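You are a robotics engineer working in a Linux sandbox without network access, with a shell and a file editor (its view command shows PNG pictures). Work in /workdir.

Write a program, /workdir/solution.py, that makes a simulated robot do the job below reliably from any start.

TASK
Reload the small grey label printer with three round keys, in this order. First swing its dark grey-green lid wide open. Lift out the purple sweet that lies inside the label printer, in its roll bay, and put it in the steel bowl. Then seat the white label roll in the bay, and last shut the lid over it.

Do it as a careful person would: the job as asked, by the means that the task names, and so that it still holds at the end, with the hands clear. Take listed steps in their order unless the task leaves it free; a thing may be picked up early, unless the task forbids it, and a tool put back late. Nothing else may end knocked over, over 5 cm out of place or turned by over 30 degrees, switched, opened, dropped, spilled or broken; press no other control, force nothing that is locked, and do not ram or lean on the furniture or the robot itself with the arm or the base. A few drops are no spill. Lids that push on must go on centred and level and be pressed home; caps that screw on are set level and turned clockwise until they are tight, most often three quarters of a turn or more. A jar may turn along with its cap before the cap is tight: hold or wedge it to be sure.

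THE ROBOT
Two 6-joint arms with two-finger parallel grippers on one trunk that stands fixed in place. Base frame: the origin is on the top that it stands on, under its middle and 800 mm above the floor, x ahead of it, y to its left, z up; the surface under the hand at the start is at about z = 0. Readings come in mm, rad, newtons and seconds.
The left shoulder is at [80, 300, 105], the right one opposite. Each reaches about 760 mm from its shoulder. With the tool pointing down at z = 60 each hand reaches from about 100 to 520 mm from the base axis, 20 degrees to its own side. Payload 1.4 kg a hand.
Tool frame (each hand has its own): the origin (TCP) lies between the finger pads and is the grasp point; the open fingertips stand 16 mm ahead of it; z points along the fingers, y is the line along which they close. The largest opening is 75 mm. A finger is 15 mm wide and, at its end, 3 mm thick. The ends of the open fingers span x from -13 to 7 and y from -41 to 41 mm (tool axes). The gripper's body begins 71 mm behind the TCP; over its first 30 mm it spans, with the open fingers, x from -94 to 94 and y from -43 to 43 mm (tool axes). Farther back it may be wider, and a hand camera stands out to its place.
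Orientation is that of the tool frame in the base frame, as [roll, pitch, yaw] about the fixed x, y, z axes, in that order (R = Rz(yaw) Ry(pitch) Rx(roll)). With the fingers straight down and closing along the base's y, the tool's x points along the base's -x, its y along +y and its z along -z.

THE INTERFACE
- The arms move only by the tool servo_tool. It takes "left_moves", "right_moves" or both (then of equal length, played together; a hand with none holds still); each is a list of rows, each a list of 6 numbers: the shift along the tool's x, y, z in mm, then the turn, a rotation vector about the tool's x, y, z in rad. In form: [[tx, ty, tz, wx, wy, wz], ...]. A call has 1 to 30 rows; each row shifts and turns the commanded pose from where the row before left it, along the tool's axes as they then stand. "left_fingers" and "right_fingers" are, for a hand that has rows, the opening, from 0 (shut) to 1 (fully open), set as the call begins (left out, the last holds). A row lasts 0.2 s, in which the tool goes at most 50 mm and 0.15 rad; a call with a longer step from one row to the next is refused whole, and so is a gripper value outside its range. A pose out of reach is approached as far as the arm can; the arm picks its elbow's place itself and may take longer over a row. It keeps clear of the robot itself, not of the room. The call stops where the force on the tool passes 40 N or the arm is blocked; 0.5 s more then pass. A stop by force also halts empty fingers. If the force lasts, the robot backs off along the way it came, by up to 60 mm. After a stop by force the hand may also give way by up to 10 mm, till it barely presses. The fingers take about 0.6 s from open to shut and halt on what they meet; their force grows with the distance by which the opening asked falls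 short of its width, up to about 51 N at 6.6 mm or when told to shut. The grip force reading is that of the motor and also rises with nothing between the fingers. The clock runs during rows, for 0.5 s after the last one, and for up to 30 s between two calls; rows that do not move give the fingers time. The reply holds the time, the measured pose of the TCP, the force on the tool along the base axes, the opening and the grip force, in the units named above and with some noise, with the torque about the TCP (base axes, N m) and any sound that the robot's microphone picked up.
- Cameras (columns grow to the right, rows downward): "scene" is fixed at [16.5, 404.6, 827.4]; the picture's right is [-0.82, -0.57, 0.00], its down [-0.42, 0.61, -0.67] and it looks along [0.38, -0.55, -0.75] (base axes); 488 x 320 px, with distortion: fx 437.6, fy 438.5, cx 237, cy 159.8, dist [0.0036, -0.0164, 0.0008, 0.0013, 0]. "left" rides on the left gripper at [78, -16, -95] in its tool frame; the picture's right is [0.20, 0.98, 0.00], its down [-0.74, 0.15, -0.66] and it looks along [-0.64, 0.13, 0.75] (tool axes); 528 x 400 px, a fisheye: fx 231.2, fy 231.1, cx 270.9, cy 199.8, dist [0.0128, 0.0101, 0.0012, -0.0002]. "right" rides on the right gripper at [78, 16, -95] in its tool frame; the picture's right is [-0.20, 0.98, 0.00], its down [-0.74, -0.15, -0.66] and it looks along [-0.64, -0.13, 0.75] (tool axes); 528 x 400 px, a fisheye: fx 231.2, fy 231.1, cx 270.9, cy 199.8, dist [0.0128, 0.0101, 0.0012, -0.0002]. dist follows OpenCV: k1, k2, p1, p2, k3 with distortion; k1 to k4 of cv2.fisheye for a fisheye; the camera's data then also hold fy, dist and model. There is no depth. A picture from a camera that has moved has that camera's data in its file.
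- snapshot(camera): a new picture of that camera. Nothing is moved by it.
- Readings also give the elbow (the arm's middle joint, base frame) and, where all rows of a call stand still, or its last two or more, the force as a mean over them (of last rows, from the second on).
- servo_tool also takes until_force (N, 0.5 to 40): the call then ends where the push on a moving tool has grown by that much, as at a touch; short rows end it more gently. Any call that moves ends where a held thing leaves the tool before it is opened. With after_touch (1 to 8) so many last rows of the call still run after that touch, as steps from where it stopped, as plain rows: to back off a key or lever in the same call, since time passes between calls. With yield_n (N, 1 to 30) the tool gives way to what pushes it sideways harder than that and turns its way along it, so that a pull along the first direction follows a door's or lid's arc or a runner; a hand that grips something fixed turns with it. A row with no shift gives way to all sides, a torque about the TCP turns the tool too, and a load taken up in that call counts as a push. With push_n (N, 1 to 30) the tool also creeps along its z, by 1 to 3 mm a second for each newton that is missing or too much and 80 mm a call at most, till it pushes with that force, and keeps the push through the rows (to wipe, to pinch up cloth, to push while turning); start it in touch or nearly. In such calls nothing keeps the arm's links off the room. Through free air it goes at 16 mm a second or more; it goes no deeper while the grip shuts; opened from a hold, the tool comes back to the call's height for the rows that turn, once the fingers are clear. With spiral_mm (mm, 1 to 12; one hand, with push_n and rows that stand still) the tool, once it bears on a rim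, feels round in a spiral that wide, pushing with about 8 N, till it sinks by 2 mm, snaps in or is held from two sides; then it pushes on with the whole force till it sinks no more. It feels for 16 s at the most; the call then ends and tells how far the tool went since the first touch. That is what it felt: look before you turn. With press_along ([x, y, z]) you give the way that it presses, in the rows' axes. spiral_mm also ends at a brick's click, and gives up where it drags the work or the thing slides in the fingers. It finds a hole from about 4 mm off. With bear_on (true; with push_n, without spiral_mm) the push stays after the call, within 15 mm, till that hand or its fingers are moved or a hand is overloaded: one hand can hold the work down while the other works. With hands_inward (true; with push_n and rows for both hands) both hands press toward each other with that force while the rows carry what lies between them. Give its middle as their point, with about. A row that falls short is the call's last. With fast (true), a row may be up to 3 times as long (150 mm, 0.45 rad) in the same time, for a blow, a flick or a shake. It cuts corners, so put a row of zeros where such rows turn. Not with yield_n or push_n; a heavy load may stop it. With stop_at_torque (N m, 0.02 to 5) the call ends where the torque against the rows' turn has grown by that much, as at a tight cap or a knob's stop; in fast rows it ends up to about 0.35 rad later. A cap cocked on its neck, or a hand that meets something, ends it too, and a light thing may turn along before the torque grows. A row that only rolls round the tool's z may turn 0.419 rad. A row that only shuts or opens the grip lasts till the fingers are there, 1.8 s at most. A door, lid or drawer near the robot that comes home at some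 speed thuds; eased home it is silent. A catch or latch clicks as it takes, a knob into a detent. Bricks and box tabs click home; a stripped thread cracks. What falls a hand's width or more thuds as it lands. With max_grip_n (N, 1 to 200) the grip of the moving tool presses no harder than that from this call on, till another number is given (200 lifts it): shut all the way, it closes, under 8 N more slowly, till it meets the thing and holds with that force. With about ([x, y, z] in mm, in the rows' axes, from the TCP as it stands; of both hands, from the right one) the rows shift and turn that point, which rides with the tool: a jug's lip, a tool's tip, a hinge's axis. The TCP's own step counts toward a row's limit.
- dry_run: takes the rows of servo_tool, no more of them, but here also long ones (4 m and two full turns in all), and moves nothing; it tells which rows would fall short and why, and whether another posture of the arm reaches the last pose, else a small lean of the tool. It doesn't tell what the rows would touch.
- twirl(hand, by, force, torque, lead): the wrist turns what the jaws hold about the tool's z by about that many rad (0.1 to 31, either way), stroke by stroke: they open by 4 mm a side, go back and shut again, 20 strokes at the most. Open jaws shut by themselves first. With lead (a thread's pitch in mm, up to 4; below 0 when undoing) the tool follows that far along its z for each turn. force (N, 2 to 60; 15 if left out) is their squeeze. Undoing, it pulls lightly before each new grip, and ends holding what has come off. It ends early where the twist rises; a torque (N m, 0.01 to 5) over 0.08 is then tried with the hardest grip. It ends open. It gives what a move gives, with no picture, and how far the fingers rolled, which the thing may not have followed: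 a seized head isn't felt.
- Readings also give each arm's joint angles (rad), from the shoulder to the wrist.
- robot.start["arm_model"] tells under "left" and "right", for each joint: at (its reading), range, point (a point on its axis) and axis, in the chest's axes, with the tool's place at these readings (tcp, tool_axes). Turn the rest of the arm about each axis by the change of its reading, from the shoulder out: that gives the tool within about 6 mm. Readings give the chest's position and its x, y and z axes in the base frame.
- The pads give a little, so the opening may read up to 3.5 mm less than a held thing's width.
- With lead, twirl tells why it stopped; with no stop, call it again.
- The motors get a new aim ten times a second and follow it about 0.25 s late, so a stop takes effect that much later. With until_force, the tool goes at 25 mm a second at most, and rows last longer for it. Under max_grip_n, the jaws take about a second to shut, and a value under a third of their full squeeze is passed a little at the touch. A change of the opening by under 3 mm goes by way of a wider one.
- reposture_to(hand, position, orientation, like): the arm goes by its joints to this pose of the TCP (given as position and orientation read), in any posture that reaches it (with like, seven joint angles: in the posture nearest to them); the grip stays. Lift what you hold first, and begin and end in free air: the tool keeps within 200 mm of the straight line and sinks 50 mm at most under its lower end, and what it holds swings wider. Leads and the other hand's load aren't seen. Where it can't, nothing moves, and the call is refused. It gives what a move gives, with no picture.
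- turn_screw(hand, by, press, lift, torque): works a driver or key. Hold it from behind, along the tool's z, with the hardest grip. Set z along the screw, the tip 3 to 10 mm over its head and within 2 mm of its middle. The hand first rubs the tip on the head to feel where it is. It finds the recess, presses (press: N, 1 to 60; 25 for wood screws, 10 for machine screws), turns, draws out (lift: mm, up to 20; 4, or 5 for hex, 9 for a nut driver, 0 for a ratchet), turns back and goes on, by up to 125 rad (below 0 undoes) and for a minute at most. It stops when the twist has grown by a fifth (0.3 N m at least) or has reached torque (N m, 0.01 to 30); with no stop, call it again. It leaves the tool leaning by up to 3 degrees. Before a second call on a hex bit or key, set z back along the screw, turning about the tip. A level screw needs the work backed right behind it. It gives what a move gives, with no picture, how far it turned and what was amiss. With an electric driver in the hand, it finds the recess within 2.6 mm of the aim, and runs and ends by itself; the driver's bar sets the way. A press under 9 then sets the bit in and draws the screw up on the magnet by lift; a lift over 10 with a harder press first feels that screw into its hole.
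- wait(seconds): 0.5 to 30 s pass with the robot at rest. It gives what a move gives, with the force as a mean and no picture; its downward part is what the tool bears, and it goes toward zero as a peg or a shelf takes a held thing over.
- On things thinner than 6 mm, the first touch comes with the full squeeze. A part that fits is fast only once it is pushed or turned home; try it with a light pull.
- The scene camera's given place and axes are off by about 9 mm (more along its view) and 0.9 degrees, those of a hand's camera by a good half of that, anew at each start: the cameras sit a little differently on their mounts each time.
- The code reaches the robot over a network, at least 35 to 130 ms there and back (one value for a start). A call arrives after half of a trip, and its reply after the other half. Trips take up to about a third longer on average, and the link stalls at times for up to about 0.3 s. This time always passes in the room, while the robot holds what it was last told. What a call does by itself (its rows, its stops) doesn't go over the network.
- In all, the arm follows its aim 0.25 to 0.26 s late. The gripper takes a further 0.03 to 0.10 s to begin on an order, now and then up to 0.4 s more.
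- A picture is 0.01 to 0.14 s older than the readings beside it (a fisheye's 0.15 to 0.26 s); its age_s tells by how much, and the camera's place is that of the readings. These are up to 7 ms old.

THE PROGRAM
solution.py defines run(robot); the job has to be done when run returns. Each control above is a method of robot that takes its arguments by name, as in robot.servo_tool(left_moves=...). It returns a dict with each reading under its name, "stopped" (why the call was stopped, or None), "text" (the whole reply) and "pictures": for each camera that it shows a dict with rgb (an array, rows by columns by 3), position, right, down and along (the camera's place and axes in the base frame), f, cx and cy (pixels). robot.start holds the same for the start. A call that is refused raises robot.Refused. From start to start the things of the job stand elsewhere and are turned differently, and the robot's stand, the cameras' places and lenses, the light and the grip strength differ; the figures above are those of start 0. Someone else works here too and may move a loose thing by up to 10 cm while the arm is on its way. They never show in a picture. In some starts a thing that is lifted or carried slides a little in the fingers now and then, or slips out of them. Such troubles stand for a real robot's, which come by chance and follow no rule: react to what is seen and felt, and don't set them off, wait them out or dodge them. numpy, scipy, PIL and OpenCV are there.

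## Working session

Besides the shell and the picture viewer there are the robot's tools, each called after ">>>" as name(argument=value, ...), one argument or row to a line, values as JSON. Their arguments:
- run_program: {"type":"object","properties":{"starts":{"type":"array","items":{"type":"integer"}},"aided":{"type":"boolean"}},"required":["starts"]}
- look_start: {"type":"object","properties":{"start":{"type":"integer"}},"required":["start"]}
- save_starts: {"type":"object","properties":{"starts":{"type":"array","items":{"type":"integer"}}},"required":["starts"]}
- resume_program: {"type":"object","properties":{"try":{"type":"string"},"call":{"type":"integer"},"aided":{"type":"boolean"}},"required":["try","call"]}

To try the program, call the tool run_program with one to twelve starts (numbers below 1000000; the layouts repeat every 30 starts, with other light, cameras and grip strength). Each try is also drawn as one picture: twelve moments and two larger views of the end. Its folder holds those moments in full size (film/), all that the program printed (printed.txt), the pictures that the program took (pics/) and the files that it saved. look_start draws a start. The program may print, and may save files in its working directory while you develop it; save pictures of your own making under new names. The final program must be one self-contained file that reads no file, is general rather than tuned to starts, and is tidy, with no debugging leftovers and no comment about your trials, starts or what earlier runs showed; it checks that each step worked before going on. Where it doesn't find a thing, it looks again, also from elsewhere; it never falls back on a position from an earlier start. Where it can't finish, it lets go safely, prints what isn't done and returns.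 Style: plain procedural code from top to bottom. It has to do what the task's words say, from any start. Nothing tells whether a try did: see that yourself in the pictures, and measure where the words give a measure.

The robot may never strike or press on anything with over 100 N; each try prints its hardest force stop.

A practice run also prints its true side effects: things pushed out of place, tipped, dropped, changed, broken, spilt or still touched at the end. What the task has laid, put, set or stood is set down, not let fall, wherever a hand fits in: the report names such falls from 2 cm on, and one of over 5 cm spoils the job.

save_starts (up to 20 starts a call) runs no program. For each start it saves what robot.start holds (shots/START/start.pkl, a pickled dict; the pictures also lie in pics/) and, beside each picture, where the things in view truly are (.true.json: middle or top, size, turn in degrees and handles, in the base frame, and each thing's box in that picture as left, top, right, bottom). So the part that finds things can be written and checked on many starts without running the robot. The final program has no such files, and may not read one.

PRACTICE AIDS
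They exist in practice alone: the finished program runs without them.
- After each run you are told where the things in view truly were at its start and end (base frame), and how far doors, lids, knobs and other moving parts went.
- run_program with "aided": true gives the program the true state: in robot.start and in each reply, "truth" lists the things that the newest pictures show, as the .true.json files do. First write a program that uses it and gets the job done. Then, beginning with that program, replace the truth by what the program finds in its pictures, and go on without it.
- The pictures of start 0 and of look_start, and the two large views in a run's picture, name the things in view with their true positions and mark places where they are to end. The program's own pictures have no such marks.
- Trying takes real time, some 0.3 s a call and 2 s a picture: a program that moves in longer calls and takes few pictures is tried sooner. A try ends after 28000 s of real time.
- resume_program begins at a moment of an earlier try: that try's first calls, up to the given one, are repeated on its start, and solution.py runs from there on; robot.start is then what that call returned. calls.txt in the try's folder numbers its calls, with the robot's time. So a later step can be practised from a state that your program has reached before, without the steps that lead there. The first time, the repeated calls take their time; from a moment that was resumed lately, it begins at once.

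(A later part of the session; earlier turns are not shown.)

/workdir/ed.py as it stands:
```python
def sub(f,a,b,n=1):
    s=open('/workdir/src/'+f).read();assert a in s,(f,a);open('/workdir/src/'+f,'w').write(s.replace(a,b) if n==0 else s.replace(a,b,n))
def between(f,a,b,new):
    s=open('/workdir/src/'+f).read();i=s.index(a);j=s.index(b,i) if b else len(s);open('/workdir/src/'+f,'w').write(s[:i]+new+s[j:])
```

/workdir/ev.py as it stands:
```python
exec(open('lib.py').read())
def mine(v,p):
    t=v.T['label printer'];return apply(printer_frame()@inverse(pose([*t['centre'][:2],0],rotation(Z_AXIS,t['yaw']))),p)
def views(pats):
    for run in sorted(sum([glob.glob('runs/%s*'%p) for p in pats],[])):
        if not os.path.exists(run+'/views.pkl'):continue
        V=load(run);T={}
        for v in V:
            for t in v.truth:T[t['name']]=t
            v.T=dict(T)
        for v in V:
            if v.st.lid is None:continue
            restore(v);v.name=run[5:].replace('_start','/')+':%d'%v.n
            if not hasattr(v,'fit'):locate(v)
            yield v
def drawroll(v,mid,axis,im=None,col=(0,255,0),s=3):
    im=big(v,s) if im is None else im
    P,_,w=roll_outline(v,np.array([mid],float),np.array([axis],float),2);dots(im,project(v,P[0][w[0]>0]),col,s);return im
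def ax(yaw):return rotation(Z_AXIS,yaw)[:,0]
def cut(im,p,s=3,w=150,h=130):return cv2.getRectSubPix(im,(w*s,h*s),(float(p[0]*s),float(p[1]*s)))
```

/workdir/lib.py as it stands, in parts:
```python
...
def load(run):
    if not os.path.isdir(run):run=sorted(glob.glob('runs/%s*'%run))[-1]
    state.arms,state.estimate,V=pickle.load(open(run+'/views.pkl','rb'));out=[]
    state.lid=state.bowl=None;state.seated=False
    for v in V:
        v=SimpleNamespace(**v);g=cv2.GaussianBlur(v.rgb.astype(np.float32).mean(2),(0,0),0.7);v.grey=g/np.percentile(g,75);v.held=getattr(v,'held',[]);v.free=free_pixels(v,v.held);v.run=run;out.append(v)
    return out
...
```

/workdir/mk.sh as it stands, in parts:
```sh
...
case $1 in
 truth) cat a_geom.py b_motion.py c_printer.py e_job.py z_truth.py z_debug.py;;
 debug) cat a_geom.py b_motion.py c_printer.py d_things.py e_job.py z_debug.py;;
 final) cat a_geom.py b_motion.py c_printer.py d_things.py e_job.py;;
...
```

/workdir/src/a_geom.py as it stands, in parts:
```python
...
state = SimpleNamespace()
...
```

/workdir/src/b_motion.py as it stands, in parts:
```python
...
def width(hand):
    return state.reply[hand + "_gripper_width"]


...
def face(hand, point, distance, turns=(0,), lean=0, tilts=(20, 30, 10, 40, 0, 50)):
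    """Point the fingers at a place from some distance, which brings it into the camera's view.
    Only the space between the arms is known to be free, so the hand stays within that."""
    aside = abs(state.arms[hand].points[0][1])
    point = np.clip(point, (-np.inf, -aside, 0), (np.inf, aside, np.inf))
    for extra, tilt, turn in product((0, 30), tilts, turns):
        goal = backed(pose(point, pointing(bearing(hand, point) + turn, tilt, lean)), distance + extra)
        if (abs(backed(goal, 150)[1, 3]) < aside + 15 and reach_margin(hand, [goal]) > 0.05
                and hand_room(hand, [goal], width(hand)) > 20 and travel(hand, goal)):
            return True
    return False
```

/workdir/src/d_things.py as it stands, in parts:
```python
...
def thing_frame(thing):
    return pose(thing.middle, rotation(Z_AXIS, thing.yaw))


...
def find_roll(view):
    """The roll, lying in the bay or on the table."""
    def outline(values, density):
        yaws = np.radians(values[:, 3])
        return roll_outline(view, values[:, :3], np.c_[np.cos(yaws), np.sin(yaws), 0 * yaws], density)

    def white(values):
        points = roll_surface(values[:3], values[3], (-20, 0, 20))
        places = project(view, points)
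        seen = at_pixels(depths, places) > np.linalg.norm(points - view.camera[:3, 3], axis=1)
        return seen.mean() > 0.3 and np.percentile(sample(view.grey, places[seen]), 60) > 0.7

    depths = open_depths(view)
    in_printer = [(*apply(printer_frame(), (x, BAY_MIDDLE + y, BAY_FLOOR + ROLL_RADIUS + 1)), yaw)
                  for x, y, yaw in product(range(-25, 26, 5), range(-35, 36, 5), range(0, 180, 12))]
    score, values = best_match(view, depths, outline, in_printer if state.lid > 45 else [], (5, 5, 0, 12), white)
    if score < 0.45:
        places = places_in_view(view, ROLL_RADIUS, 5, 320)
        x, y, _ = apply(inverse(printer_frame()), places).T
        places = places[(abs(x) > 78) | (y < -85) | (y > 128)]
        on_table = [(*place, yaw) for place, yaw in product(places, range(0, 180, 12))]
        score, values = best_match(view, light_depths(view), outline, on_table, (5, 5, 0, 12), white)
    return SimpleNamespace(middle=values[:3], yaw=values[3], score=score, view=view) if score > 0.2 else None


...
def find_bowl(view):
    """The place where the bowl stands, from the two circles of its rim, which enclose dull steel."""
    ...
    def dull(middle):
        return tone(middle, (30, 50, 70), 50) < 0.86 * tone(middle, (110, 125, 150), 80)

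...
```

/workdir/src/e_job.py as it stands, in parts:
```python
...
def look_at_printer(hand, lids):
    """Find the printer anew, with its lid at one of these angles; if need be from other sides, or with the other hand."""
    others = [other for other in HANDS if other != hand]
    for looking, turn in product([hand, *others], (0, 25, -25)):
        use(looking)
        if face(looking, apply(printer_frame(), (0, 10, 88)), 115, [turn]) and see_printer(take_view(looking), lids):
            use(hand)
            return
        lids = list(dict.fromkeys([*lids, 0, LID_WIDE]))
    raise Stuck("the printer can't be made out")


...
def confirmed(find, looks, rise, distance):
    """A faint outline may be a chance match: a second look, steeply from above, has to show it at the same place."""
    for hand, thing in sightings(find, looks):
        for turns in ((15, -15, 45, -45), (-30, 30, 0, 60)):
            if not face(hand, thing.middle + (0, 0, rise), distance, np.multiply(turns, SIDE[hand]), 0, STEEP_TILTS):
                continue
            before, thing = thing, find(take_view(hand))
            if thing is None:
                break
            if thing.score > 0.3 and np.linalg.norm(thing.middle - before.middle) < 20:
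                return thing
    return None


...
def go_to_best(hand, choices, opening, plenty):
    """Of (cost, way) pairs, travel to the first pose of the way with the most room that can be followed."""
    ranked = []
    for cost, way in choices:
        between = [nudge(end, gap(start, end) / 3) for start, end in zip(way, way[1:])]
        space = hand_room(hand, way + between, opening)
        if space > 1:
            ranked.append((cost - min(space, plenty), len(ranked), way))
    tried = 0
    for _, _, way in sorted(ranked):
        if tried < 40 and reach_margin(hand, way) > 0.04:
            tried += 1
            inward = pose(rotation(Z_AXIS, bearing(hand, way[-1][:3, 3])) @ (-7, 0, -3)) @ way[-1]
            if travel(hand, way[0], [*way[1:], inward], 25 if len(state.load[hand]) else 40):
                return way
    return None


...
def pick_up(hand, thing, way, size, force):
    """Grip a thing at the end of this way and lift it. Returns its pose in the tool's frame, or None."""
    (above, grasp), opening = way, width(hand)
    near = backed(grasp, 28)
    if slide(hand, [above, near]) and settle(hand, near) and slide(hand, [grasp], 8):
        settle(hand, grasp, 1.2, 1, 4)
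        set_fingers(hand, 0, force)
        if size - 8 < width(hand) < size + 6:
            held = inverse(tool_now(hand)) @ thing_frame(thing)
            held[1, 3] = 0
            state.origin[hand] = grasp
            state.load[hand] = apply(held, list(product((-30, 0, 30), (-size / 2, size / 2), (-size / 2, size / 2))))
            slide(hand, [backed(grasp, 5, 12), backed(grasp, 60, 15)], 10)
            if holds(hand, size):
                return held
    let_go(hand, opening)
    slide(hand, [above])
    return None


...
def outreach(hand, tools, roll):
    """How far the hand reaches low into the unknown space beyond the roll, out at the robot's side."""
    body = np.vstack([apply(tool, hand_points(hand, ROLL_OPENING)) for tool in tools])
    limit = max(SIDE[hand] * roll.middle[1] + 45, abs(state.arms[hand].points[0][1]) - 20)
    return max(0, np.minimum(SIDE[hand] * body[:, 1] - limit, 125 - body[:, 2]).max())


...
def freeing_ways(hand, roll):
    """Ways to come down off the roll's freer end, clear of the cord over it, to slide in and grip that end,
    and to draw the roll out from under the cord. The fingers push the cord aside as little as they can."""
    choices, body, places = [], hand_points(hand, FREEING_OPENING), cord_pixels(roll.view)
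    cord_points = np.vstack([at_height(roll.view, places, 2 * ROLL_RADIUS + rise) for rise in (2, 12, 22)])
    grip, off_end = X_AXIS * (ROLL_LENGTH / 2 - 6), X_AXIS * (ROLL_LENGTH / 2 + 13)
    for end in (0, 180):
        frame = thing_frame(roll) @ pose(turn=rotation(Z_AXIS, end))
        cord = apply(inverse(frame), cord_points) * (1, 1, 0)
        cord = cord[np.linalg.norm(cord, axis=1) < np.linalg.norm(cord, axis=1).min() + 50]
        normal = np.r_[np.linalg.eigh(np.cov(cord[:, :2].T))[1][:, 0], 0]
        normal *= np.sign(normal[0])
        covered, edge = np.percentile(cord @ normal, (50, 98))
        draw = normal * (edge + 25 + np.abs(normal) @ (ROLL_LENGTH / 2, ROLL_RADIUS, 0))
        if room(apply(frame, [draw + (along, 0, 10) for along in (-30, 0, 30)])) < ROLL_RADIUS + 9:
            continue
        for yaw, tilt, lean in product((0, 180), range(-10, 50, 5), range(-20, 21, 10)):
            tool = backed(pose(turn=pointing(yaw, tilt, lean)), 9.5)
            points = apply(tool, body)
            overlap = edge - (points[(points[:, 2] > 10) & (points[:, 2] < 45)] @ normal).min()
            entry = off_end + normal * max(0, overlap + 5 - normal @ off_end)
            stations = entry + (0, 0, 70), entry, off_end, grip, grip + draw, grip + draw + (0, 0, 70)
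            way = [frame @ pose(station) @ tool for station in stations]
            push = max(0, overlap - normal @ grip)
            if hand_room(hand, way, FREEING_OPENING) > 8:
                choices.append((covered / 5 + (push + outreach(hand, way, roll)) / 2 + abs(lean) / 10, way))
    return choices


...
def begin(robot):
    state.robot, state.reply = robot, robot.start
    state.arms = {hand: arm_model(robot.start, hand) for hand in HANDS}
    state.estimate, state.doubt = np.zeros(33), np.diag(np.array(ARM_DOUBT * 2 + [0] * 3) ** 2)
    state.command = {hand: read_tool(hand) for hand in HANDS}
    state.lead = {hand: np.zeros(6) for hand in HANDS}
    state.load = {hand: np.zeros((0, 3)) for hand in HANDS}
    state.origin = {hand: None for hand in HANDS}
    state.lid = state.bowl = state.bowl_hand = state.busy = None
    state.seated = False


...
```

```bash
cd /workdir && export OMP_NUM_THREADS=1 && python3 - <<'E'
exec(open('ed.py').read())
sub('d_things.py',"< 0.86 * tone","< 0.78 * tone")
sub('d_things.py','''    """The roll, lying in the bay or on the table."""''','''    """The roll, lying in the bay or on the table; out at the robot's side, among other things, it has to be plainer."""''')
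sub('d_things.py','''(5, 5, 0, 12), white)
    return SimpleNamespace(middle=values[:3], yaw''','''(5, 5, 0, 12), white)
    if score and abs(values[1]) > state.aside + 20:
        score -= 0.1
    return SimpleNamespace(middle=values[:3], yaw''')
sub('b_motion.py','''    aside = abs(state.arms[hand].points[0][1])
    point = np.clip(point, (-np.inf, -aside, 0), (np.inf, aside, np.inf))''','''    point = np.clip(point, (-np.inf, -state.aside, 0), (np.inf, state.aside, np.inf))''')
sub('b_motion.py',"< aside + 15 and","< state.aside + 15 and")
sub('e_job.py',"abs(state.arms[hand].points[0][1]) - 20)","state.aside - 20)")
sub('e_job.py','''    state.estimate, state.doubt = np.zeros(33)''','''    state.aside = state.arms["left"].points[0][1]
    state.estimate, state.doubt = np.zeros(33)''')
sub('lib.py'.replace('lib.py','../lib.py'),"    state.lid=state.bowl=None;","    state.aside=state.arms['left'].points[0][1];state.lid=state.bowl=None;")
sub('e_job.py',"for turns in ((15, -15, 45, -45), (-30, 30, 0, 60)):","for turns in ((15, -15, 45, -45), (-30, 30, 0, 60), (0, 30, -30, -60)):")
sub('e_job.py',"if tried < 40 and","if tried < 80 and")
sub('e_job.py',"if size - 8 < width(hand) < size + 6:","if size - 4 < width(hand) < size + 6:")
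sub('e_job.py',"    for end in (0, 180):\n        frame = thing_frame(roll)","    for end in (0, 180) if len(places) else ():\n        frame = thing_frame(roll)")
sub('e_job.py','''    """Find the printer anew, with its lid at one of these angles; if need be from other sides, or with the other hand."""''','''    """Find the printer anew, with its lid at one of these angles; if need be from elsewhere, or with the other hand."""''')
E
./mk.sh debug; awk 'length>120{print FILENAME": "FNR": "length}' src/[a-e]_*.py
cat > t15.py <<'E'
exec(open('ev.py').read())
for v in views(['013_start74','013_start78','022_start131']):
    if any('bowl' in b for b in v.by) or v.n in (0,1,2,3):
        r=find_bowl(v);t=v.T.get('steel mixing bowl')
        print(v.name,None if r is None else (round(r.score,2),(r.middle-mine(v,t['centre']))[:2].round()),end='; ')
E
python3 t15.py
```

```text
013/74:1 None; 013/74:2 None; 013/74:3 None; 013/74:4 (np.float64(0.56), array([-7., -1.])); 013/74:5 (np.float64(0.37), array([-1., -1.])); 013/74:13 (np.float64(0.45), array([-6.,  1.])); 013/74:14 (np.float64(0.42), array([-6.,  1.])); 013/74:15 (np.float64(0.35), array([-10.,  -3.])); 013/74:16 None; 013/74:17 (np.float64(0.4), array([1., 2.])); 013/74:18 (np.float64(0.54), array([-8., -1.])); 013/74:19 (np.float64(0.34), array([-9., -2.])); 013/74:20 (np.float64(0.26), array([208.,   0.])); 013/74:21 (np.float64(0.4), array([-0.,  1.])); 013/74:22 None; 013/74:23 None; 013/74:24 (np.float64(0.25), array([218., -70.])); 013/74:25 (np.float64(0.34), array([-5.,  0.])); 013/74:26 (np.float64(0.42), array([-5.,  4.])); 013/74:27 (np.float64(0.35), array([-9., -1.])); 013/74:28 None; 013/74:29 (np.float64(0.4), array([4., 3.])); 013/74:30 None; 013/74:31 None; 013/74:32 (np.float64(0.3), array([  50., -655.]));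 013/74:33 None; 013/74:34 (np.float64(0.32), array([-1., -2.])); 013/74:35 None; 013/74:36 None; 013/74:37 None; 013/74:38 (np.float64(0.36), array([-1.,  2.])); 013/74:39 (np.float64(0.35), array([0., 2.])); 013/74:40 None; 013/74:41 (np.float64(0.42), array([ 0., -0.])); 013/74:42 (np.float64(0.4), array([1., 1.])); 013/74:43 (np.float64(0.38), array([-8., -0.])); 013/74:44 (np.float64(0.37), array([2., 3.])); 013/74:45 (np.float64(0.42), array([2., 1.])); 013/74:46 (np.float64(0.48), array([-7.,  4.])); 013/74:47 (np.float64(0.35), array([-8., -1.])); 013/74:48 (np.float64(0.34), array([ 5., -0.])); 013/74:49 (np.float64(0.41), array([1., 1.])); 013/74:50 None; 013/74:51 None; 013/74:52 None; 013/74:53 None; 013/74:54 None; 013/74:55 None; 013/74:56 None; 013/74:57 (np.float64(0.28), array([  60., -652.])); 013/74:58 (np.float64(0.3), array([ 222., -564.])); 013/78:1 (np.float64(0.31), array([-7., -8.])); 013/78:2 None; 013/78:3 (np.float64(0.25), array([-160., -114.])); 013/78:4 (np.float64(0.45), array([3., 1.])); 013/78:5 (np.float64(0.42), array([2., 1.])); 013/78:13 (np.float64(0.44), array([0., 3.])); 013/78:14 (np.float64(0.38), array([2., 4.])); 013/78:15 (np.float64(0.46), array([2., 4.])); 013/78:16 (np.float64(0.23), array([139., -92.])); 013/78:17 (np.float64(0.39), array([-6.,  1.])); 013/78:18 (np.float64(0.37), array([1., 3.])); 013/78:19 (np.float64(0.45), array([1., 4.])); 013/78:20 (np.float64(0.22), array([134., -94.])); 013/78:21 (np.float64(0.41), array([-6.,  2.])); 013/78:22 (np.float64(0.37), array([-12.,  -5.])); 013/78:23 (np.float64(0.45), array([2., 5.])); 013/78:24 None; 013/78:25 (np.float64(0.38), array([-1.,  4.])); 013/78:26 (np.float64(0.38), array([-8.,  9.])); 013/78:27 (np.float64(0.46), array([1., 5.])); 013/78:28 None; 013/78:29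 (np.float64(0.38), array([-9., -0.])); 013/78:30 None; 013/78:31 None; 013/78:32 None; 013/78:33 None; 013/78:34 None; 013/78:35 None; 013/78:36 None; 013/78:37 None; 013/78:38 None; 013/78:39 None; 013/78:40 (np.float64(0.31), array([8., 8.])); 013/78:41 (np.float64(0.45), array([1., 4.])); 013/78:42 (np.float64(0.23), array([145., -97.])); 013/78:43 (np.float64(0.39), array([-5.,  1.])); 013/78:44 (np.float64(0.39), array([-1.,  2.])); 013/78:45 (np.float64(0.45), array([1., 6.])); 013/78:46 None; 013/78:47 (np.float64(0.37), array([-10.,   8.])); 013/78:48 (np.float64(0.46), array([1., 4.])); 013/78:49 (np.float64(0.24), array([150., -95.])); 013/78:50 (np.float64(0.38), array([-7.,  2.])); 013/78:51 None; 013/78:52 None; 013/78:53 None; 013/78:54 None; 013/78:55 (np.float64(0.24), array([ -60., -137.])); 013/78:56 None; 013/78:57 None; 013/78:58 None; 013/78:59 None; 022/131:1 (np.float64(0.3), array([-9.,  4.])); 022/131:2 None; 022/131:3 None; 022/131:4 (np.float64(0.31), array([13., -3.])); 022/131:5 (np.float64(0.42), array([  1., -12.])); 022/131:6 (np.float64(0.37), array([2., 4.])); 022/131:7 (np.float64(0.25), array([-1.,  1.])); 022/131:8 (np.float64(0.33), array([-13.,   2.])); 022/131:9 None; 022/131:10 None; 022/131:11 None; 022/131:12 (np.float64(0.31), array([-16.,   1.])); 022/131:13 (np.float64(0.37), array([-9.,  0.])); 022/131:23 (np.float64(0.35), array([5., 2.])); 
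```

>>> run_program(
  starts=[143,144,145,146,147,148,149,138,137,136],
  aided=true,
)

```text
start 143: the program ran to its end; ended at 243 s after 127 calls; force stops 0; side effects: none; picture: runs/023_start143/film.png
truly, at the start (base frame, mm): lid of the label printer middle [306.0, -72.0, 92.0], turned to -0.0 degrees (shut 0.0, open 105.0); steel mixing bowl middle [561.0, 174.0, 40.0], turned -151.0 degrees; label roll middle [276.0, -299.0, 21.0], turned 142.0 degrees; roll bay of the label printer top [305.0, -71.0, 39.0], turned -130.0 degrees; purple tub lid middle [370.0, 380.0, 64.0], turned -90.0 degrees; label printer cord middle [370.0, -275.0, 9.0]; tub with the purple lid middle [370.0, 380.0, 33.0], turned -90.0 degrees; label printer plug middle [518.0, -298.0, 21.0], turned -129.0 degrees; green tub lid middle [230.0, 380.0, 64.0], turned -90.0 degrees; tub with the green lid middle [230.0, 380.0, 33.0], turned -90.0 degrees; sweet scoop middle [300.0, 515.0, 21.0], turned 2.0 degrees; shop scale middle [370.0, -580.0, 210.0], turned -90.0 degrees; label printer middle [267.0, -39.0, 44.0], turned -130.0 degrees; power key of the label printer middle [258.0, 18.0, 89.0], slid to -0.0 (shut 0.0, open 2.0); purple sweets key of the label printer middle [210.0, -41.0, 89.0], slid to -0.0 (shut 0.0, open 2.0); green sweets key of the label printer middle [234.0, -11.0, 89.0], slid to -0.0 (shut 0.0, open 2.0)
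truly, at the end (base frame, mm): lid of the label printer middle [306.0, -72.0, 92.0], turned to -0.0 degrees (shut 0.0, open 105.0); purple sweet middle [559.0, 176.0, 10.0], turned -106.0 degrees; steel mixing bowl middle [561.0, 174.0, 40.0], turned -151.0 degrees; roll bay of the label printer top [305.0, -71.0, 39.0], turned -130.0 degrees; purple tub lid middle [370.0, 380.0, 64.0], turned -90.0 degrees; green tub lid middle [230.0, 380.0, 64.0], turned -90.0 degrees; label printer cord middle [370.0, -275.0, 9.0]; tub with the purple lid middle [370.0, 380.0, 33.0], turned -90.0 degrees; tub with the green lid middle [230.0, 380.0, 33.0], turned -90.0 degrees; label printer plug middle [518.0, -298.0, 21.0], turned -129.0 degrees; purple sweets key of the label printer middle [210.0, -41.0, 89.0], slid to -0.0 (shut 0.0, open 2.0); label printer middle [267.0, -39.0, 44.0], turned -130.0 degrees; power key of the label printer middle [259.0, 18.0, 89.0], slid to -0.0 (shut 0.0, open 2.0); sweet scoop middle [300.0, 515.0, 21.0], turned 2.0 degrees; green sweets key of the label printer middle [234.0, -12.0, 89.0], slid to -0.0 (shut 0.0, open 2.0); shop scale middle [370.0, -580.0, 210.0], turned -90.0 degrees
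truly, parts that move: lid of the label printer turns from 0 (shut) to 105 (open) degrees: -0 at the start, -0 to 103.3 on the way, -0 at the end; power key of the label printer slides from 0 (shut) to 2 (open) mm: -0 at the start, -0 to -0 on the way, -0 at the end; purple sweets key of the label printer slides from 0 (shut) to 2 (open) mm: -0 at the start, -0 to -0 on the way, -0 at the end; green sweets key of the label printer slides from 0 (shut) to 2 (open) mm: -0 at the start, -0 to -0 on the way, -0 at the end; shop scale tare button slides from 0 (shut) to 2 (open) mm: -0 at the start, -0 to -0 on the way, -0 at the end
Done: the sweet is in the bowl, the roll is seated and the lid is shut.

start 144: the program ran to its end; ended at 220 s after 119 calls; force stops 0; side effects: none; picture: runs/023_start144/film.png
truly, at the start (base frame, mm): lid of the label printer middle [306.0, -22.0, 92.0], turned to -0.0 degrees (shut 0.0, open 105.0); steel mixing bowl middle [516.0, 119.0, 40.0], turned -4.0 degrees; label roll middle [212.0, -194.0, 21.0], turned -105.0 degrees; label printer cord middle [363.0, -221.0, 9.0]; purple tub lid middle [370.0, 430.0, 64.0], turned -90.0 degrees; label printer plug middle [518.0, -248.0, 21.0], turned -129.0 degrees; tub with the purple lid middle [370.0, 430.0, 33.0], turned -90.0 degrees; green tub lid middle [230.0, 430.0, 64.0], turned -90.0 degrees; shop scale middle [370.0, -530.0, 210.0], turned -90.0 degrees; tub with the green lid middle [230.0, 430.0, 33.0], turned -90.0 degrees; power key of the label printer middle [258.0, 68.0, 89.0], slid to -0.0 (shut 0.0, open 2.0); green sweets key of the label printer middle [234.0, 39.0, 89.0], slid to -0.0 (shut 0.0, open 2.0); sweet scoop middle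 [300.0, 565.0, 21.0], turned 2.0 degrees; label printer middle [267.0, 11.0, 44.0], turned -130.0 degrees; purple sweets key of the label printer middle [210.0, 9.0, 89.0], slid to -0.0 (shut 0.0, open 2.0); tongs middle [326.0, 690.0, 15.0], turned 0.0 degrees
truly, at the end (base frame, mm): lid of the label printer middle [306.0, -22.0, 92.0], turned to -0.0 degrees (shut 0.0, open 105.0); purple sweet middle [508.0, 119.0, 10.0], turned -117.0 degrees; steel mixing bowl middle [516.0, 119.0, 40.0], turned -4.0 degrees; roll bay of the label printer top [305.0, -21.0, 39.0], turned -130.0 degrees; purple tub lid middle [370.0, 430.0, 64.0], turned -90.0 degrees; label printer cord middle [363.0, -221.0, 9.0]; green tub lid middle [230.0, 430.0, 64.0], turned -90.0 degrees; tub with the purple lid middle [370.0, 430.0, 33.0], turned -90.0 degrees; tub with the green lid middle [230.0, 430.0, 33.0], turned -90.0 degrees; power key of the label printer middle [259.0, 68.0, 89.0], slid to -0.0 (shut 0.0, open 2.0); label printer plug middle [518.0, -248.0, 21.0], turned -129.0 degrees; shop scale middle [370.0, -530.0, 210.0], turned -90.0 degrees; green sweets key of the label printer middle [234.0, 39.0, 89.0], slid to -0.0 (shut 0.0, open 2.0); purple sweets key of the label printer middle [210.0, 9.0, 89.0], slid to -0.0 (shut 0.0, open 2.0); label printer middle [267.0, 11.0, 44.0], turned -130.0 degrees; sweet scoop middle [300.0, 565.0, 21.0], turned 2.0 degrees
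truly, parts that move: lid of the label printer turns from 0 (shut) to 105 (open) degrees: -0 at the start, -0 to 102.8 on the way, -0 at the end; power key of the label printer slides from 0 (shut) to 2 (open) mm: -0 at the start, -0 to -0 on the way, -0 at the end; green sweets key of the label printer slides from 0 (shut) to 2 (open) mm: -0 at the start, -0 to -0 on the way, -0 at the end; purple sweets key of the label printer slides from 0 (shut) to 2 (open) mm: -0 at the start, -0 to -0 on the way, -0 at the end; shop scale tare button slides from 0 (shut) to 2 (open) mm: -0 at the start, -0 to -0 on the way, -0 at the end
Done: the sweet is in the bowl, the roll is seated and the lid is shut.

start 145: the program ran to its end; ended at 230 s after 122 calls; force stops 0; side effects: none; picture: runs/023_start145/film.png
truly, at the start (base frame, mm): lid of the label printer middle [306.0, -22.0, 92.0], turned to -0.0 degrees (shut 0.0, open 105.0); steel mixing bowl middle [440.0, 200.0, 40.0], turned -90.0 degrees; label roll middle [232.0, -158.0, 21.0], turned -38.0 degrees; label printer cord middle [363.0, -221.0, 9.0]; purple tub lid middle [370.0, 430.0, 64.0], turned -90.0 degrees; label printer plug middle [518.0, -248.0, 21.0], turned -129.0 degrees; tub with the purple lid middle [370.0, 430.0, 33.0], turned -90.0 degrees; green tub lid middle [230.0, 430.0, 64.0], turned -90.0 degrees; shop scale middle [370.0, -530.0, 210.0], turned -90.0 degrees; tub with the green lid middle [230.0, 430.0, 33.0], turned -90.0 degrees; power key of the label printer middle [258.0, 68.0, 89.0], slid to -0.0 (shut 0.0, open 2.0); green sweets key of the label printer middle [234.0, 39.0, 89.0], slid to -0.0 (shut 0.0, open 2.0); sweet scoop middle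 [300.0, 565.0, 21.0], turned 2.0 degrees; label printer middle [267.0, 11.0, 44.0], turned -130.0 degrees; purple sweets key of the label printer middle [210.0, 9.0, 89.0], slid to -0.0 (shut 0.0, open 2.0); tub with the white lid middle [606.0, 320.0, 463.0], turned -90.0 degrees
truly, at the end (base frame, mm): lid of the label printer middle [306.0, -22.0, 92.0], turned to -0.0 degrees (shut 0.0, open 105.0); purple sweet middle [442.0, 200.0, 10.0], turned -107.0 degrees; steel mixing bowl middle [440.0, 200.0, 40.0], turned -90.0 degrees; roll bay of the label printer top [305.0, -21.0, 39.0], turned -130.0 degrees; label printer cord middle [363.0, -221.0, 9.0]; purple tub lid middle [370.0, 430.0, 64.0], turned -90.0 degrees; green tub lid middle [230.0, 430.0, 64.0], turned -90.0 degrees; tub with the purple lid middle [370.0, 430.0, 33.0], turned -90.0 degrees; tub with the green lid middle [230.0, 430.0, 33.0], turned -90.0 degrees; power key of the label printer middle [259.0, 68.0, 89.0], slid to -0.0 (shut 0.0, open 2.0); label printer plug middle [518.0, -248.0, 21.0], turned -129.0 degrees; shop scale middle [370.0, -530.0, 210.0], turned -90.0 degrees; green sweets key of the label printer middle [234.0, 39.0, 89.0], slid to -0.0 (shut 0.0, open 2.0); purple sweets key of the label printer middle [210.0, 9.0, 89.0], slid to -0.0 (shut 0.0, open 2.0); label printer middle [267.0, 11.0, 44.0], turned -130.0 degrees; tub with the white lid middle [606.0, 320.0, 463.0], turned -90.0 degrees
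truly, parts that move: lid of the label printer turns from 0 (shut) to 105 (open) degrees: -0 at the start, -0 to 102.7 on the way, -0 at the end; power key of the label printer slides from 0 (shut) to 2 (open) mm: -0 at the start, -0 to -0 on the way, -0 at the end; green sweets key of the label printer slides from 0 (shut) to 2 (open) mm: -0 at the start, -0 to -0 on the way, -0 at the end; purple sweets key of the label printer slides from 0 (shut) to 2 (open) mm: -0 at the start, -0 to -0 on the way, -0 at the end; shop scale tare button slides from 0 (shut) to 2 (open) mm: -0 at the start, -0 to -0 on the way, -0 at the end
Done: the sweet is in the bowl, the roll is seated and the lid is shut.

start 146: the program ran to its end; ended at 265 s after 142 calls; force stops 0; side effects: none; picture: runs/023_start146/film.png
truly, at the start (base frame, mm): lid of the label printer middle [306.0, -22.0, 92.0], turned to -0.0 degrees (shut 0.0, open 105.0); steel mixing bowl middle [583.0, 226.0, 40.0], turned 106.0 degrees; label roll middle [228.0, -313.0, 21.0], turned 104.0 degrees; label printer cord middle [363.0, -221.0, 9.0]; purple tub lid middle [370.0, 430.0, 64.0], turned -90.0 degrees; label printer plug middle [518.0, -248.0, 21.0], turned -129.0 degrees; tub with the purple lid middle [370.0, 430.0, 33.0], turned -90.0 degrees; green tub lid middle [230.0, 430.0, 64.0], turned -90.0 degrees; shop scale middle [370.0, -530.0, 210.0], turned -90.0 degrees; tub with the green lid middle [230.0, 430.0, 33.0], turned -90.0 degrees; power key of the label printer middle [258.0, 68.0, 89.0], slid to -0.0 (shut 0.0, open 2.0); green sweets key of the label printer middle [234.0, 39.0, 89.0], slid to -0.0 (shut 0.0, open 2.0); sweet scoop middle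 [300.0, 565.0, 21.0], turned 2.0 degrees; label printer middle [267.0, 11.0, 44.0], turned -130.0 degrees; shop scale tare button middle [226.0, -590.0, 64.0], slid to -0.0 (shut 0.0, open 2.0); purple sweets key of the label printer middle [210.0, 9.0, 89.0], slid to -0.0 (shut 0.0, open 2.0)
truly, at the end (base frame, mm): lid of the label printer middle [306.0, -22.0, 92.0], turned to -0.0 degrees (shut 0.0, open 105.0); purple sweet middle [578.0, 302.0, 10.0], turned -95.0 degrees; steel mixing bowl middle [575.0, 303.0, 40.0], turned 106.0 degrees; roll bay of the label printer top [305.0, -21.0, 39.0], turned -130.0 degrees; label printer cord middle [362.0, -221.0, 9.0]; purple tub lid middle [370.0, 430.0, 64.0], turned -90.0 degrees; green tub lid middle [230.0, 430.0, 64.0], turned -90.0 degrees; tub with the purple lid middle [370.0, 430.0, 33.0], turned -90.0 degrees; tub with the green lid middle [230.0, 430.0, 33.0], turned -90.0 degrees; power key of the label printer middle [259.0, 68.0, 89.0], slid to -0.0 (shut 0.0, open 2.0); label printer plug middle [518.0, -248.0, 21.0], turned -129.0 degrees; shop scale middle [370.0, -530.0, 210.0], turned -90.0 degrees; green sweets key of the label printer middle [234.0, 39.0, 89.0], slid to -0.0 (shut 0.0, open 2.0); purple sweets key of the label printer middle [210.0, 10.0, 89.0], slid to -0.0 (shut 0.0, open 2.0); label printer middle [268.0, 11.0, 44.0], turned -130.0 degrees; sweet scoop middle [300.0, 565.0, 21.0], turned 2.0 degrees
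truly, parts that move: lid of the label printer turns from 0 (shut) to 105 (open) degrees: -0 at the start, -0 to 103.7 on the way, -0 at the end; power key of the label printer slides from 0 (shut) to 2 (open) mm: -0 at the start, -0 to -0 on the way, -0 at the end; green sweets key of the label printer slides from 0 (shut) to 2 (open) mm: -0 at the start, -0 to -0 on the way, -0 at the end; shop scale tare button slides from 0 (shut) to 2 (open) mm: -0 at the start, -0 to -0 on the way, -0 at the end; purple sweets key of the label printer slides from 0 (shut) to 2 (open) mm: -0 at the start, -0 to -0 on the way, -0 at the end
Done: the sweet is in the bowl, the roll is seated and the lid is shut.

start 147: the program ran to its end; ended at 232 s after 124 calls; force stops 0; side effects: none; picture: runs/023_start147/film.png
truly, at the start (base frame, mm): lid of the label printer middle [306.0, -22.0, 92.0], turned to -0.0 degrees (shut 0.0, open 105.0); steel mixing bowl middle [535.0, 94.0, 40.0], turned 160.0 degrees; label roll middle [180.0, -221.0, 21.0], turned -50.0 degrees; label printer cord middle [363.0, -221.0, 9.0]; purple tub lid middle [370.0, 430.0, 64.0], turned -90.0 degrees; label printer plug middle [518.0, -248.0, 21.0], turned -129.0 degrees; tub with the purple lid middle [370.0, 430.0, 33.0], turned -90.0 degrees; green tub lid middle [230.0, 430.0, 64.0], turned -90.0 degrees; shop scale middle [370.0, -530.0, 210.0], turned -90.0 degrees; tub with the green lid middle [230.0, 430.0, 33.0], turned -90.0 degrees; green sweets key of the label printer middle [234.0, 39.0, 89.0], slid to -0.0 (shut 0.0, open 2.0); sweet scoop middle [300.0, 565.0, 21.0], turned 2.0 degrees; label printer middle [267.0, 11.0, 44.0], turned -130.0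 degrees; purple sweets key of the label printer middle [210.0, 9.0, 89.0], slid to -0.0 (shut 0.0, open 2.0); tub with the white lid middle [606.0, 320.0, 463.0], turned -90.0 degrees; ink pad middle [606.0, 475.0, 438.0], turned -90.0 degrees
truly, at the end (base frame, mm): lid of the label printer middle [306.0, -22.0, 92.0], turned to -0.0 degrees (shut 0.0, open 105.0); purple sweet middle [531.0, 95.0, 10.0], turned -112.0 degrees; steel mixing bowl middle [535.0, 94.0, 40.0], turned 160.0 degrees; label roll middle [309.0, -19.0, 62.0], turned 50.0 degrees; roll bay of the label printer top [305.0, -20.0, 39.0], turned -130.0 degrees; label printer cord middle [363.0, -221.0, 9.0]; purple tub lid middle [370.0, 430.0, 64.0], turned -90.0 degrees; green tub lid middle [230.0, 430.0, 64.0], turned -90.0 degrees; tub with the purple lid middle [370.0, 430.0, 33.0], turned -90.0 degrees; power key of the label printer middle [259.0, 68.0, 89.0], slid to -0.0 (shut 0.0, open 2.0); label printer plug middle [518.0, -248.0, 21.0], turned -129.0 degrees; shop scale middle [370.0, -530.0, 210.0], turned -90.0 degrees; green sweets key of the label printer middle [234.0, 39.0, 89.0], slid to -0.0 (shut 0.0, open 2.0); label printer middle [268.0, 11.0, 44.0], turned -130.0 degrees; tub with the white lid middle [606.0, 320.0, 463.0], turned -90.0 degrees; ink pad middle [606.0, 475.0, 438.0], turned -90.0 degrees
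truly, parts that move: lid of the label printer turns from 0 (shut) to 105 (open) degrees: -0 at the start, -0 to 103.8 on the way, -0 at the end; green sweets key of the label printer slides from 0 (shut) to 2 (open) mm: -0 at the start, -0 to -0 on the way, -0 at the end; purple sweets key of the label printer slides from 0 (shut) to 2 (open) mm: -0 at the start, -0 to -0 on the way, -0 at the end; power key of the label printer slides from 0 (shut) to 2 (open) mm: -0 at the start, -0 to -0 on the way, -0 at the end; shop scale tare button slides from 0 (shut) to 2 (open) mm: -0 at the start, -0 to -0 on the way, -0 at the end
Done: the sweet is in the bowl, the roll is seated and the lid is shut.

start 148: the program ran to its end; ended at 288 s after 145 calls; force stops 0; side effects: none; picture: runs/023_start148/film.png
truly, at the start (base frame, mm): lid of the label printer middle [306.0, -22.0, 92.0], turned to -0.0 degrees (shut 0.0, open 105.0); steel mixing bowl middle [544.0, 168.0, 40.0], turned 11.0 degrees; label roll middle [273.0, -183.0, 21.0], turned -25.0 degrees; purple tub lid middle [370.0, 430.0, 64.0], turned -90.0 degrees; label printer cord middle [364.0, -222.0, 9.0]; label printer plug middle [518.0, -248.0, 21.0], turned -129.0 degrees; tub with the purple lid middle [370.0, 430.0, 33.0], turned -90.0 degrees; green tub lid middle [230.0, 430.0, 64.0], turned -90.0 degrees; tub with the green lid middle [230.0, 430.0, 33.0], turned -90.0 degrees; shop scale middle [370.0, -530.0, 210.0], turned -90.0 degrees; power key of the label printer middle [258.0, 68.0, 89.0], slid to -0.0 (shut 0.0, open 2.0); green sweets key of the label printer middle [234.0, 39.0, 89.0], slid to -0.0 (shut 0.0, open 2.0); sweet scoop middle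 [300.0, 565.0, 21.0], turned 2.0 degrees; label printer middle [267.0, 11.0, 44.0], turned -130.0 degrees; purple sweets key of the label printer middle [210.0, 9.0, 89.0], slid to -0.0 (shut 0.0, open 2.0); shop scale tare button middle [226.0, -590.0, 64.0], slid to -0.0 (shut 0.0, open 2.0)
truly, at the end (base frame, mm): lid of the label printer middle [306.0, -22.0, 92.0], turned to -0.0 degrees (shut 0.0, open 105.0); purple sweet middle [537.0, 169.0, 10.0], turned -103.0 degrees; steel mixing bowl middle [544.0, 168.0, 40.0], turned 11.0 degrees; roll bay of the label printer top [305.0, -21.0, 39.0], turned -130.0 degrees; label printer cord middle [364.0, -222.0, 9.0]; purple tub lid middle [370.0, 430.0, 64.0], turned -90.0 degrees; green tub lid middle [230.0, 430.0, 64.0], turned -90.0 degrees; tub with the purple lid middle [370.0, 430.0, 33.0], turned -90.0 degrees; tub with the green lid middle [230.0, 430.0, 33.0], turned -90.0 degrees; power key of the label printer middle [259.0, 68.0, 89.0], slid to -0.0 (shut 0.0, open 2.0); label printer plug middle [518.0, -248.0, 21.0], turned -129.0 degrees; shop scale middle [370.0, -530.0, 210.0], turned -90.0 degrees; green sweets key of the label printer middle [234.0, 39.0, 89.0], slid to -0.0 (shut 0.0, open 2.0); purple sweets key of the label printer middle [210.0, 9.0, 89.0], slid to -0.0 (shut 0.0, open 2.0); label printer middle [267.0, 11.0, 44.0], turned -130.0 degrees; sweet scoop middle [300.0, 565.0, 21.0], turned 2.0 degrees
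truly, parts that move: lid of the label printer turns from 0 (shut) to 105 (open) degrees: -0 at the start, -0 to 103.8 on the way, -0 at the end; power key of the label printer slides from 0 (shut) to 2 (open) mm: -0 at the start, -0 to -0 on the way, -0 at the end; green sweets key of the label printer slides from 0 (shut) to 2 (open) mm: -0 at the start, -0 to -0 on the way, -0 at the end; purple sweets key of the label printer slides from 0 (shut) to 2 (open) mm: -0 at the start, -0 to -0 on the way, -0 at the end; shop scale tare button slides from 0 (shut) to 2 (open) mm: -0 at the start, -0 to -0 on the way, -0 at the end
Done: the sweet is in the bowl, the roll is seated and the lid is shut.

start 149: the program ran to its end; ended at 282 s after 146 calls; force stops 0; side effects: none; picture: runs/023_start149/film.png
truly, at the start (base frame, mm): lid of the label printer middle [306.0, 28.0, 92.0], turned to -0.0 degrees (shut 0.0, open 105.0); steel mixing bowl middle [440.0, 250.0, 40.0], turned -90.0 degrees; label roll middle [309.0, -120.0, 21.0], turned 164.0 degrees; label printer cord middle [361.0, -166.0, 34.0]; label printer plug middle [517.0, -197.0, 21.0], turned -129.0 degrees; shop scale middle [370.0, -480.0, 210.0], turned -90.0 degrees; purple tub lid middle [370.0, 480.0, 64.0], turned -90.0 degrees; tub with the purple lid middle [370.0, 480.0, 33.0], turned -90.0 degrees; power key of the label printer middle [258.0, 118.0, 89.0], slid to -0.0 (shut 0.0, open 2.0); green tub lid middle [230.0, 480.0, 64.0], turned -90.0 degrees; green sweets key of the label printer middle [234.0, 89.0, 89.0], slid to -0.0 (shut 0.0, open 2.0); tub with the green lid middle [230.0, 480.0, 33.0], turned -90.0 degrees; label printer middle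 [267.0, 61.0, 44.0], turned -130.0 degrees; purple sweets key of the label printer middle [210.0, 59.0, 89.0], slid to -0.0 (shut 0.0, open 2.0); sweet scoop middle [300.0, 615.0, 21.0], turned 2.0 degrees; glass storage jar middle [606.0, 190.0, 512.0], turned -90.0 degrees
truly, at the end (base frame, mm): lid of the label printer middle [306.0, 28.0, 92.0], turned to -0.0 degrees (shut 0.0, open 105.0); purple sweet middle [441.0, 251.0, 10.0], turned -97.0 degrees; steel mixing bowl middle [440.0, 250.0, 40.0], turned -90.0 degrees; label printer cord middle [362.0, -170.0, 22.0]; shop scale middle [370.0, -480.0, 210.0], turned -90.0 degrees; purple tub lid middle [370.0, 480.0, 64.0], turned -90.0 degrees; tub with the purple lid middle [370.0, 480.0, 33.0], turned -90.0 degrees; label printer plug middle [521.0, -199.0, 20.0], turned -126.0 degrees; label printer middle [268.0, 60.0, 44.0], turned -130.0 degrees; shop scale tare button middle [226.0, -540.0, 64.0], slid to -0.0 (shut 0.0, open 2.0); glass storage jar middle [606.0, 190.0, 512.0], turned -90.0 degrees
truly, parts that move: lid of the label printer turns from 0 (shut) to 105 (open) degrees: -0 at the start, -0 to 103 on the way, -0 at the end; power key of the label printer slides from 0 (shut) to 2 (open) mm: -0 at the start, -0 to -0 on the way, -0 at the end; green sweets key of the label printer slides from 0 (shut) to 2 (open) mm: -0 at the start, -0 to -0 on the way, -0 at the end; purple sweets key of the label printer slides from 0 (shut) to 2 (open) mm: -0 at the start, -0 to -0 on the way, -0 at the end; shop scale tare button slides from 0 (shut) to 2 (open) mm: -0 at the start, -0 to -0 on the way, -0 at the end
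Done: the sweet is in the bowl, the roll is seated and the lid is shut.

start 138: the program ran to its end; ended at 297 s after 147 calls; force stops 0; side effects: none; picture: runs/023_start138/film.png
truly, at the start (base frame, mm): lid of the label printer middle [306.0, 28.0, 92.0], turned to -0.0 degrees (shut 0.0, open 105.0); steel mixing bowl middle [526.0, 263.0, 40.0], turned -105.0 degrees; label roll middle [317.0, -184.0, 21.0], turned 40.0 degrees; label printer cord middle [362.0, -170.0, 30.0]; label printer plug middle [518.0, -198.0, 21.0], turned -129.0 degrees; shop scale middle [370.0, -480.0, 210.0], turned -90.0 degrees; purple tub lid middle [370.0, 480.0, 64.0], turned -90.0 degrees; tub with the purple lid middle [370.0, 480.0, 33.0], turned -90.0 degrees; power key of the label printer middle [258.0, 118.0, 89.0], slid to -0.0 (shut 0.0, open 2.0); green tub lid middle [230.0, 480.0, 64.0], turned -90.0 degrees; green sweets key of the label printer middle [234.0, 89.0, 89.0], slid to -0.0 (shut 0.0, open 2.0); tub with the green lid middle [230.0, 480.0, 33.0], turned -90.0 degrees; label printer middle [267.0, 61.0, 44.0], turned -130.0 degrees; purple sweets key of the label printer middle [210.0, 59.0, 89.0], slid to -0.0 (shut 0.0, open 2.0); sweet scoop middle [300.0, 615.0, 21.0], turned 2.0 degrees; tub with the white lid middle [606.0, 370.0, 463.0], turned -90.0 degrees
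truly, at the end (base frame, mm): lid of the label printer middle [306.0, 28.0, 92.0], turned to -0.0 degrees (shut 0.0, open 105.0); purple sweet middle [519.0, 265.0, 10.0], turned -90.0 degrees; steel mixing bowl middle [526.0, 263.0, 40.0], turned -105.0 degrees; power key of the label printer middle [259.0, 118.0, 89.0], slid to -0.0 (shut 0.0, open 2.0); label printer cord middle [359.0, -171.0, 11.0]; shop scale middle [370.0, -480.0, 210.0], turned -90.0 degrees; purple tub lid middle [370.0, 480.0, 64.0], turned -90.0 degrees; green sweets key of the label printer middle [234.0, 89.0, 89.0], slid to -0.0 (shut 0.0, open 2.0); green tub lid middle [230.0, 480.0, 64.0], turned -90.0 degrees; tub with the purple lid middle [370.0, 480.0, 33.0], turned -90.0 degrees; label printer plug middle [514.0, -196.0, 20.0], turned -127.0 degrees; purple sweets key of the label printer middle [210.0, 59.0, 89.0], slid to -0.0 (shut 0.0, open 2.0); tub with the green lid middle [230.0, 480.0, 33.0], turned -90.0 degrees; label printer middle [267.0, 61.0, 44.0], turned -130.0 degrees; shop scale tare button middle [226.0, -540.0, 64.0], slid to -0.0 (shut 0.0, open 2.0); sweet scoop middle [300.0, 615.0, 21.0], turned 2.0 degrees
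truly, parts that move: lid of the label printer turns from 0 (shut) to 105 (open) degrees: -0 at the start, -0 to 102.3 on the way, -0 at the end; power key of the label printer slides from 0 (shut) to 2 (open) mm: -0 at the start, -0 to -0 on the way, -0 at the end; green sweets key of the label printer slides from 0 (shut) to 2 (open) mm: -0 at the start, -0 to -0 on the way, -0 at the end; purple sweets key of the label printer slides from 0 (shut) to 2 (open) mm: -0 at the start, -0 to -0 on the way, -0 at the end; shop scale tare button slides from 0 (shut) to 2 (open) mm: -0 at the start, -0 to -0 on the way, -0 at the end
Done: the sweet is in the bowl, the roll is seated and the lid is shut.

start 137: the program ran to its end; ended at 232 s after 121 calls; force stops 0; side effects: none; picture: runs/023_start137/film.png
truly, at the start (base frame, mm): lid of the label printer middle [306.0, 28.0, 92.0], turned to -0.0 degrees (shut 0.0, open 105.0); steel mixing bowl middle [531.0, 270.0, 40.0], turned 154.0 degrees; label roll middle [285.0, -224.0, 21.0], turned 4.0 degrees; label printer cord middle [372.0, -176.0, 10.0]; label printer plug middle [518.0, -198.0, 21.0], turned -129.0 degrees; shop scale middle [370.0, -480.0, 210.0], turned -90.0 degrees; purple tub lid middle [370.0, 480.0, 64.0], turned -90.0 degrees; tub with the purple lid middle [370.0, 480.0, 33.0], turned -90.0 degrees; power key of the label printer middle [258.0, 118.0, 89.0], slid to -0.0 (shut 0.0, open 2.0); green tub lid middle [230.0, 480.0, 64.0], turned -90.0 degrees; tub with the green lid middle [230.0, 480.0, 33.0], turned -90.0 degrees; green sweets key of the label printer middle [234.0, 89.0, 89.0], slid to -0.0 (shut 0.0, open 2.0); label printer middle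 [267.0, 61.0, 44.0], turned -130.0 degrees; purple sweets key of the label printer middle [210.0, 59.0, 89.0], slid to -0.0 (shut 0.0, open 2.0); sweet scoop middle [300.0, 615.0, 21.0], turned 2.0 degrees; tub with the white lid middle [606.0, 370.0, 463.0], turned -90.0 degrees
truly, at the end (base frame, mm): lid of the label printer middle [306.0, 28.0, 92.0], turned to -0.0 degrees (shut 0.0, open 105.0); purple sweet middle [535.0, 270.0, 10.0], turned -95.0 degrees; steel mixing bowl middle [531.0, 270.0, 40.0], turned 154.0 degrees; label printer cord middle [373.0, -176.0, 10.0]; shop scale middle [370.0, -480.0, 210.0], turned -90.0 degrees; purple tub lid middle [370.0, 480.0, 64.0], turned -90.0 degrees; green tub lid middle [230.0, 480.0, 64.0], turned -90.0 degrees; tub with the purple lid middle [370.0, 480.0, 33.0], turned -90.0 degrees; label printer plug middle [518.0, -198.0, 21.0], turned -129.0 degrees; tub with the green lid middle [230.0, 480.0, 33.0], turned -90.0 degrees; label printer middle [268.0, 61.0, 44.0], turned -130.0 degrees; shop scale tare button middle [226.0, -540.0, 64.0], slid to -0.0 (shut 0.0, open 2.0); sweet scoop middle [300.0, 615.0, 21.0], turned 2.0 degrees; tub with the white lid middle [606.0, 370.0, 463.0], turned -90.0 degrees; white tub lid middle [606.0, 370.0, 494.0], turned -90.0 degrees; glass storage jar middle [606.0, 190.0, 512.0], turned -90.0 degrees
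truly, parts that move: lid of the label printer turns from 0 (shut) to 105 (open) degrees: -0 at the start, -0 to 105 on the way, -0 at the end; power key of the label printer slides from 0 (shut) to 2 (open) mm: -0 at the start, -0 to -0 on the way, -0 at the end; green sweets key of the label printer slides from 0 (shut) to 2 (open) mm: -0 at the start, -0 to -0 on the way, -0 at the end; purple sweets key of the label printer slides from 0 (shut) to 2 (open) mm: -0 at the start, -0 to -0 on the way, -0 at the end; shop scale tare button slides from 0 (shut) to 2 (open) mm: -0 at the start, -0 to -0 on the way, -0 at the end
Done: the sweet is in the bowl, the roll is seated and the lid is shut.

start 136: the program ran to its end; ended at 242 s after 127 calls; force stops 0; side effects: none; picture: runs/023_start136/film.png
truly, at the start (base frame, mm): lid of the label printer middle [306.0, -122.0, 92.0], turned to -0.0 degrees (shut 0.0, open 105.0); steel mixing bowl middle [529.0, 100.0, 40.0], turned -98.0 degrees; label roll middle [215.0, -354.0, 21.0], turned 28.0 degrees; roll bay of the label printer top [305.0, -121.0, 39.0], turned -130.0 degrees; purple tub lid middle [370.0, 330.0, 64.0], turned -90.0 degrees; tub with the purple lid middle [370.0, 330.0, 33.0], turned -90.0 degrees; label printer cord middle [363.0, -321.0, 9.0]; label printer plug middle [518.0, -348.0, 21.0], turned -129.0 degrees; green tub lid middle [230.0, 330.0, 64.0], turned -90.0 degrees; tub with the green lid middle [230.0, 330.0, 33.0], turned -90.0 degrees; sweet scoop middle [300.0, 465.0, 21.0], turned 2.0 degrees; label printer middle [267.0, -89.0, 44.0], turned -130.0 degrees; purple sweets key of the label printer middle [210.0, -91.0, 89.0], slid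 to -0.0 (shut 0.0, open 2.0); green sweets key of the label printer middle [234.0, -61.0, 89.0], slid to -0.0 (shut 0.0, open 2.0); power key of the label printer middle [258.0, -32.0, 89.0], slid to -0.0 (shut 0.0, open 2.0); tongs middle [326.0, 590.0, 15.0], turned 0.0 degrees
truly, at the end (base frame, mm): lid of the label printer middle [306.0, -122.0, 92.0], turned to -0.0 degrees (shut 0.0, open 105.0); purple sweet middle [524.0, 102.0, 10.0], turned -104.0 degrees; steel mixing bowl middle [529.0, 100.0, 40.0], turned -98.0 degrees; roll bay of the label printer top [305.0, -121.0, 39.0], turned -131.0 degrees; purple tub lid middle [370.0, 330.0, 64.0], turned -90.0 degrees; green tub lid middle [230.0, 330.0, 64.0], turned -90.0 degrees; tub with the purple lid middle [370.0, 330.0, 33.0], turned -90.0 degrees; label printer cord middle [362.0, -321.0, 9.0]; tub with the green lid middle [230.0, 330.0, 33.0], turned -90.0 degrees; purple sweets key of the label printer middle [210.0, -90.0, 89.0], slid to -0.0 (shut 0.0, open 2.0); label printer middle [268.0, -89.0, 44.0], turned -131.0 degrees; label printer plug middle [518.0, -348.0, 21.0], turned -129.0 degrees; sweet scoop middle [300.0, 465.0, 21.0], turned 2.0 degrees; green sweets key of the label printer middle [235.0, -61.0, 89.0], slid to -0.0 (shut 0.0, open 2.0); power key of the label printer middle [260.0, -32.0, 89.0], slid to -0.0 (shut 0.0, open 2.0); tongs middle [326.0, 590.0, 15.0], turned 0.0 degrees
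truly, parts that move: lid of the label printer turns from 0 (shut) to 105 (open) degrees: -0 at the start, -0 to 102.2 on the way, -0 at the end; purple sweets key of the label printer slides from 0 (shut) to 2 (open) mm: -0 at the start, -0 to -0 on the way, -0 at the end; green sweets key of the label printer slides from 0 (shut) to 2 (open) mm: -0 at the start, -0 to -0 on the way, -0 at the end; power key of the label printer slides from 0 (shut) to 2 (open) mm: -0 at the start, -0 to -0 on the way, -0 at the end; shop scale tare button slides from 0 (shut) to 2 (open) mm: -0 at the start, -0 to -0 on the way, -0 at the end
Done: the sweet is in the bowl, the roll is seated and the lid is shut.
```

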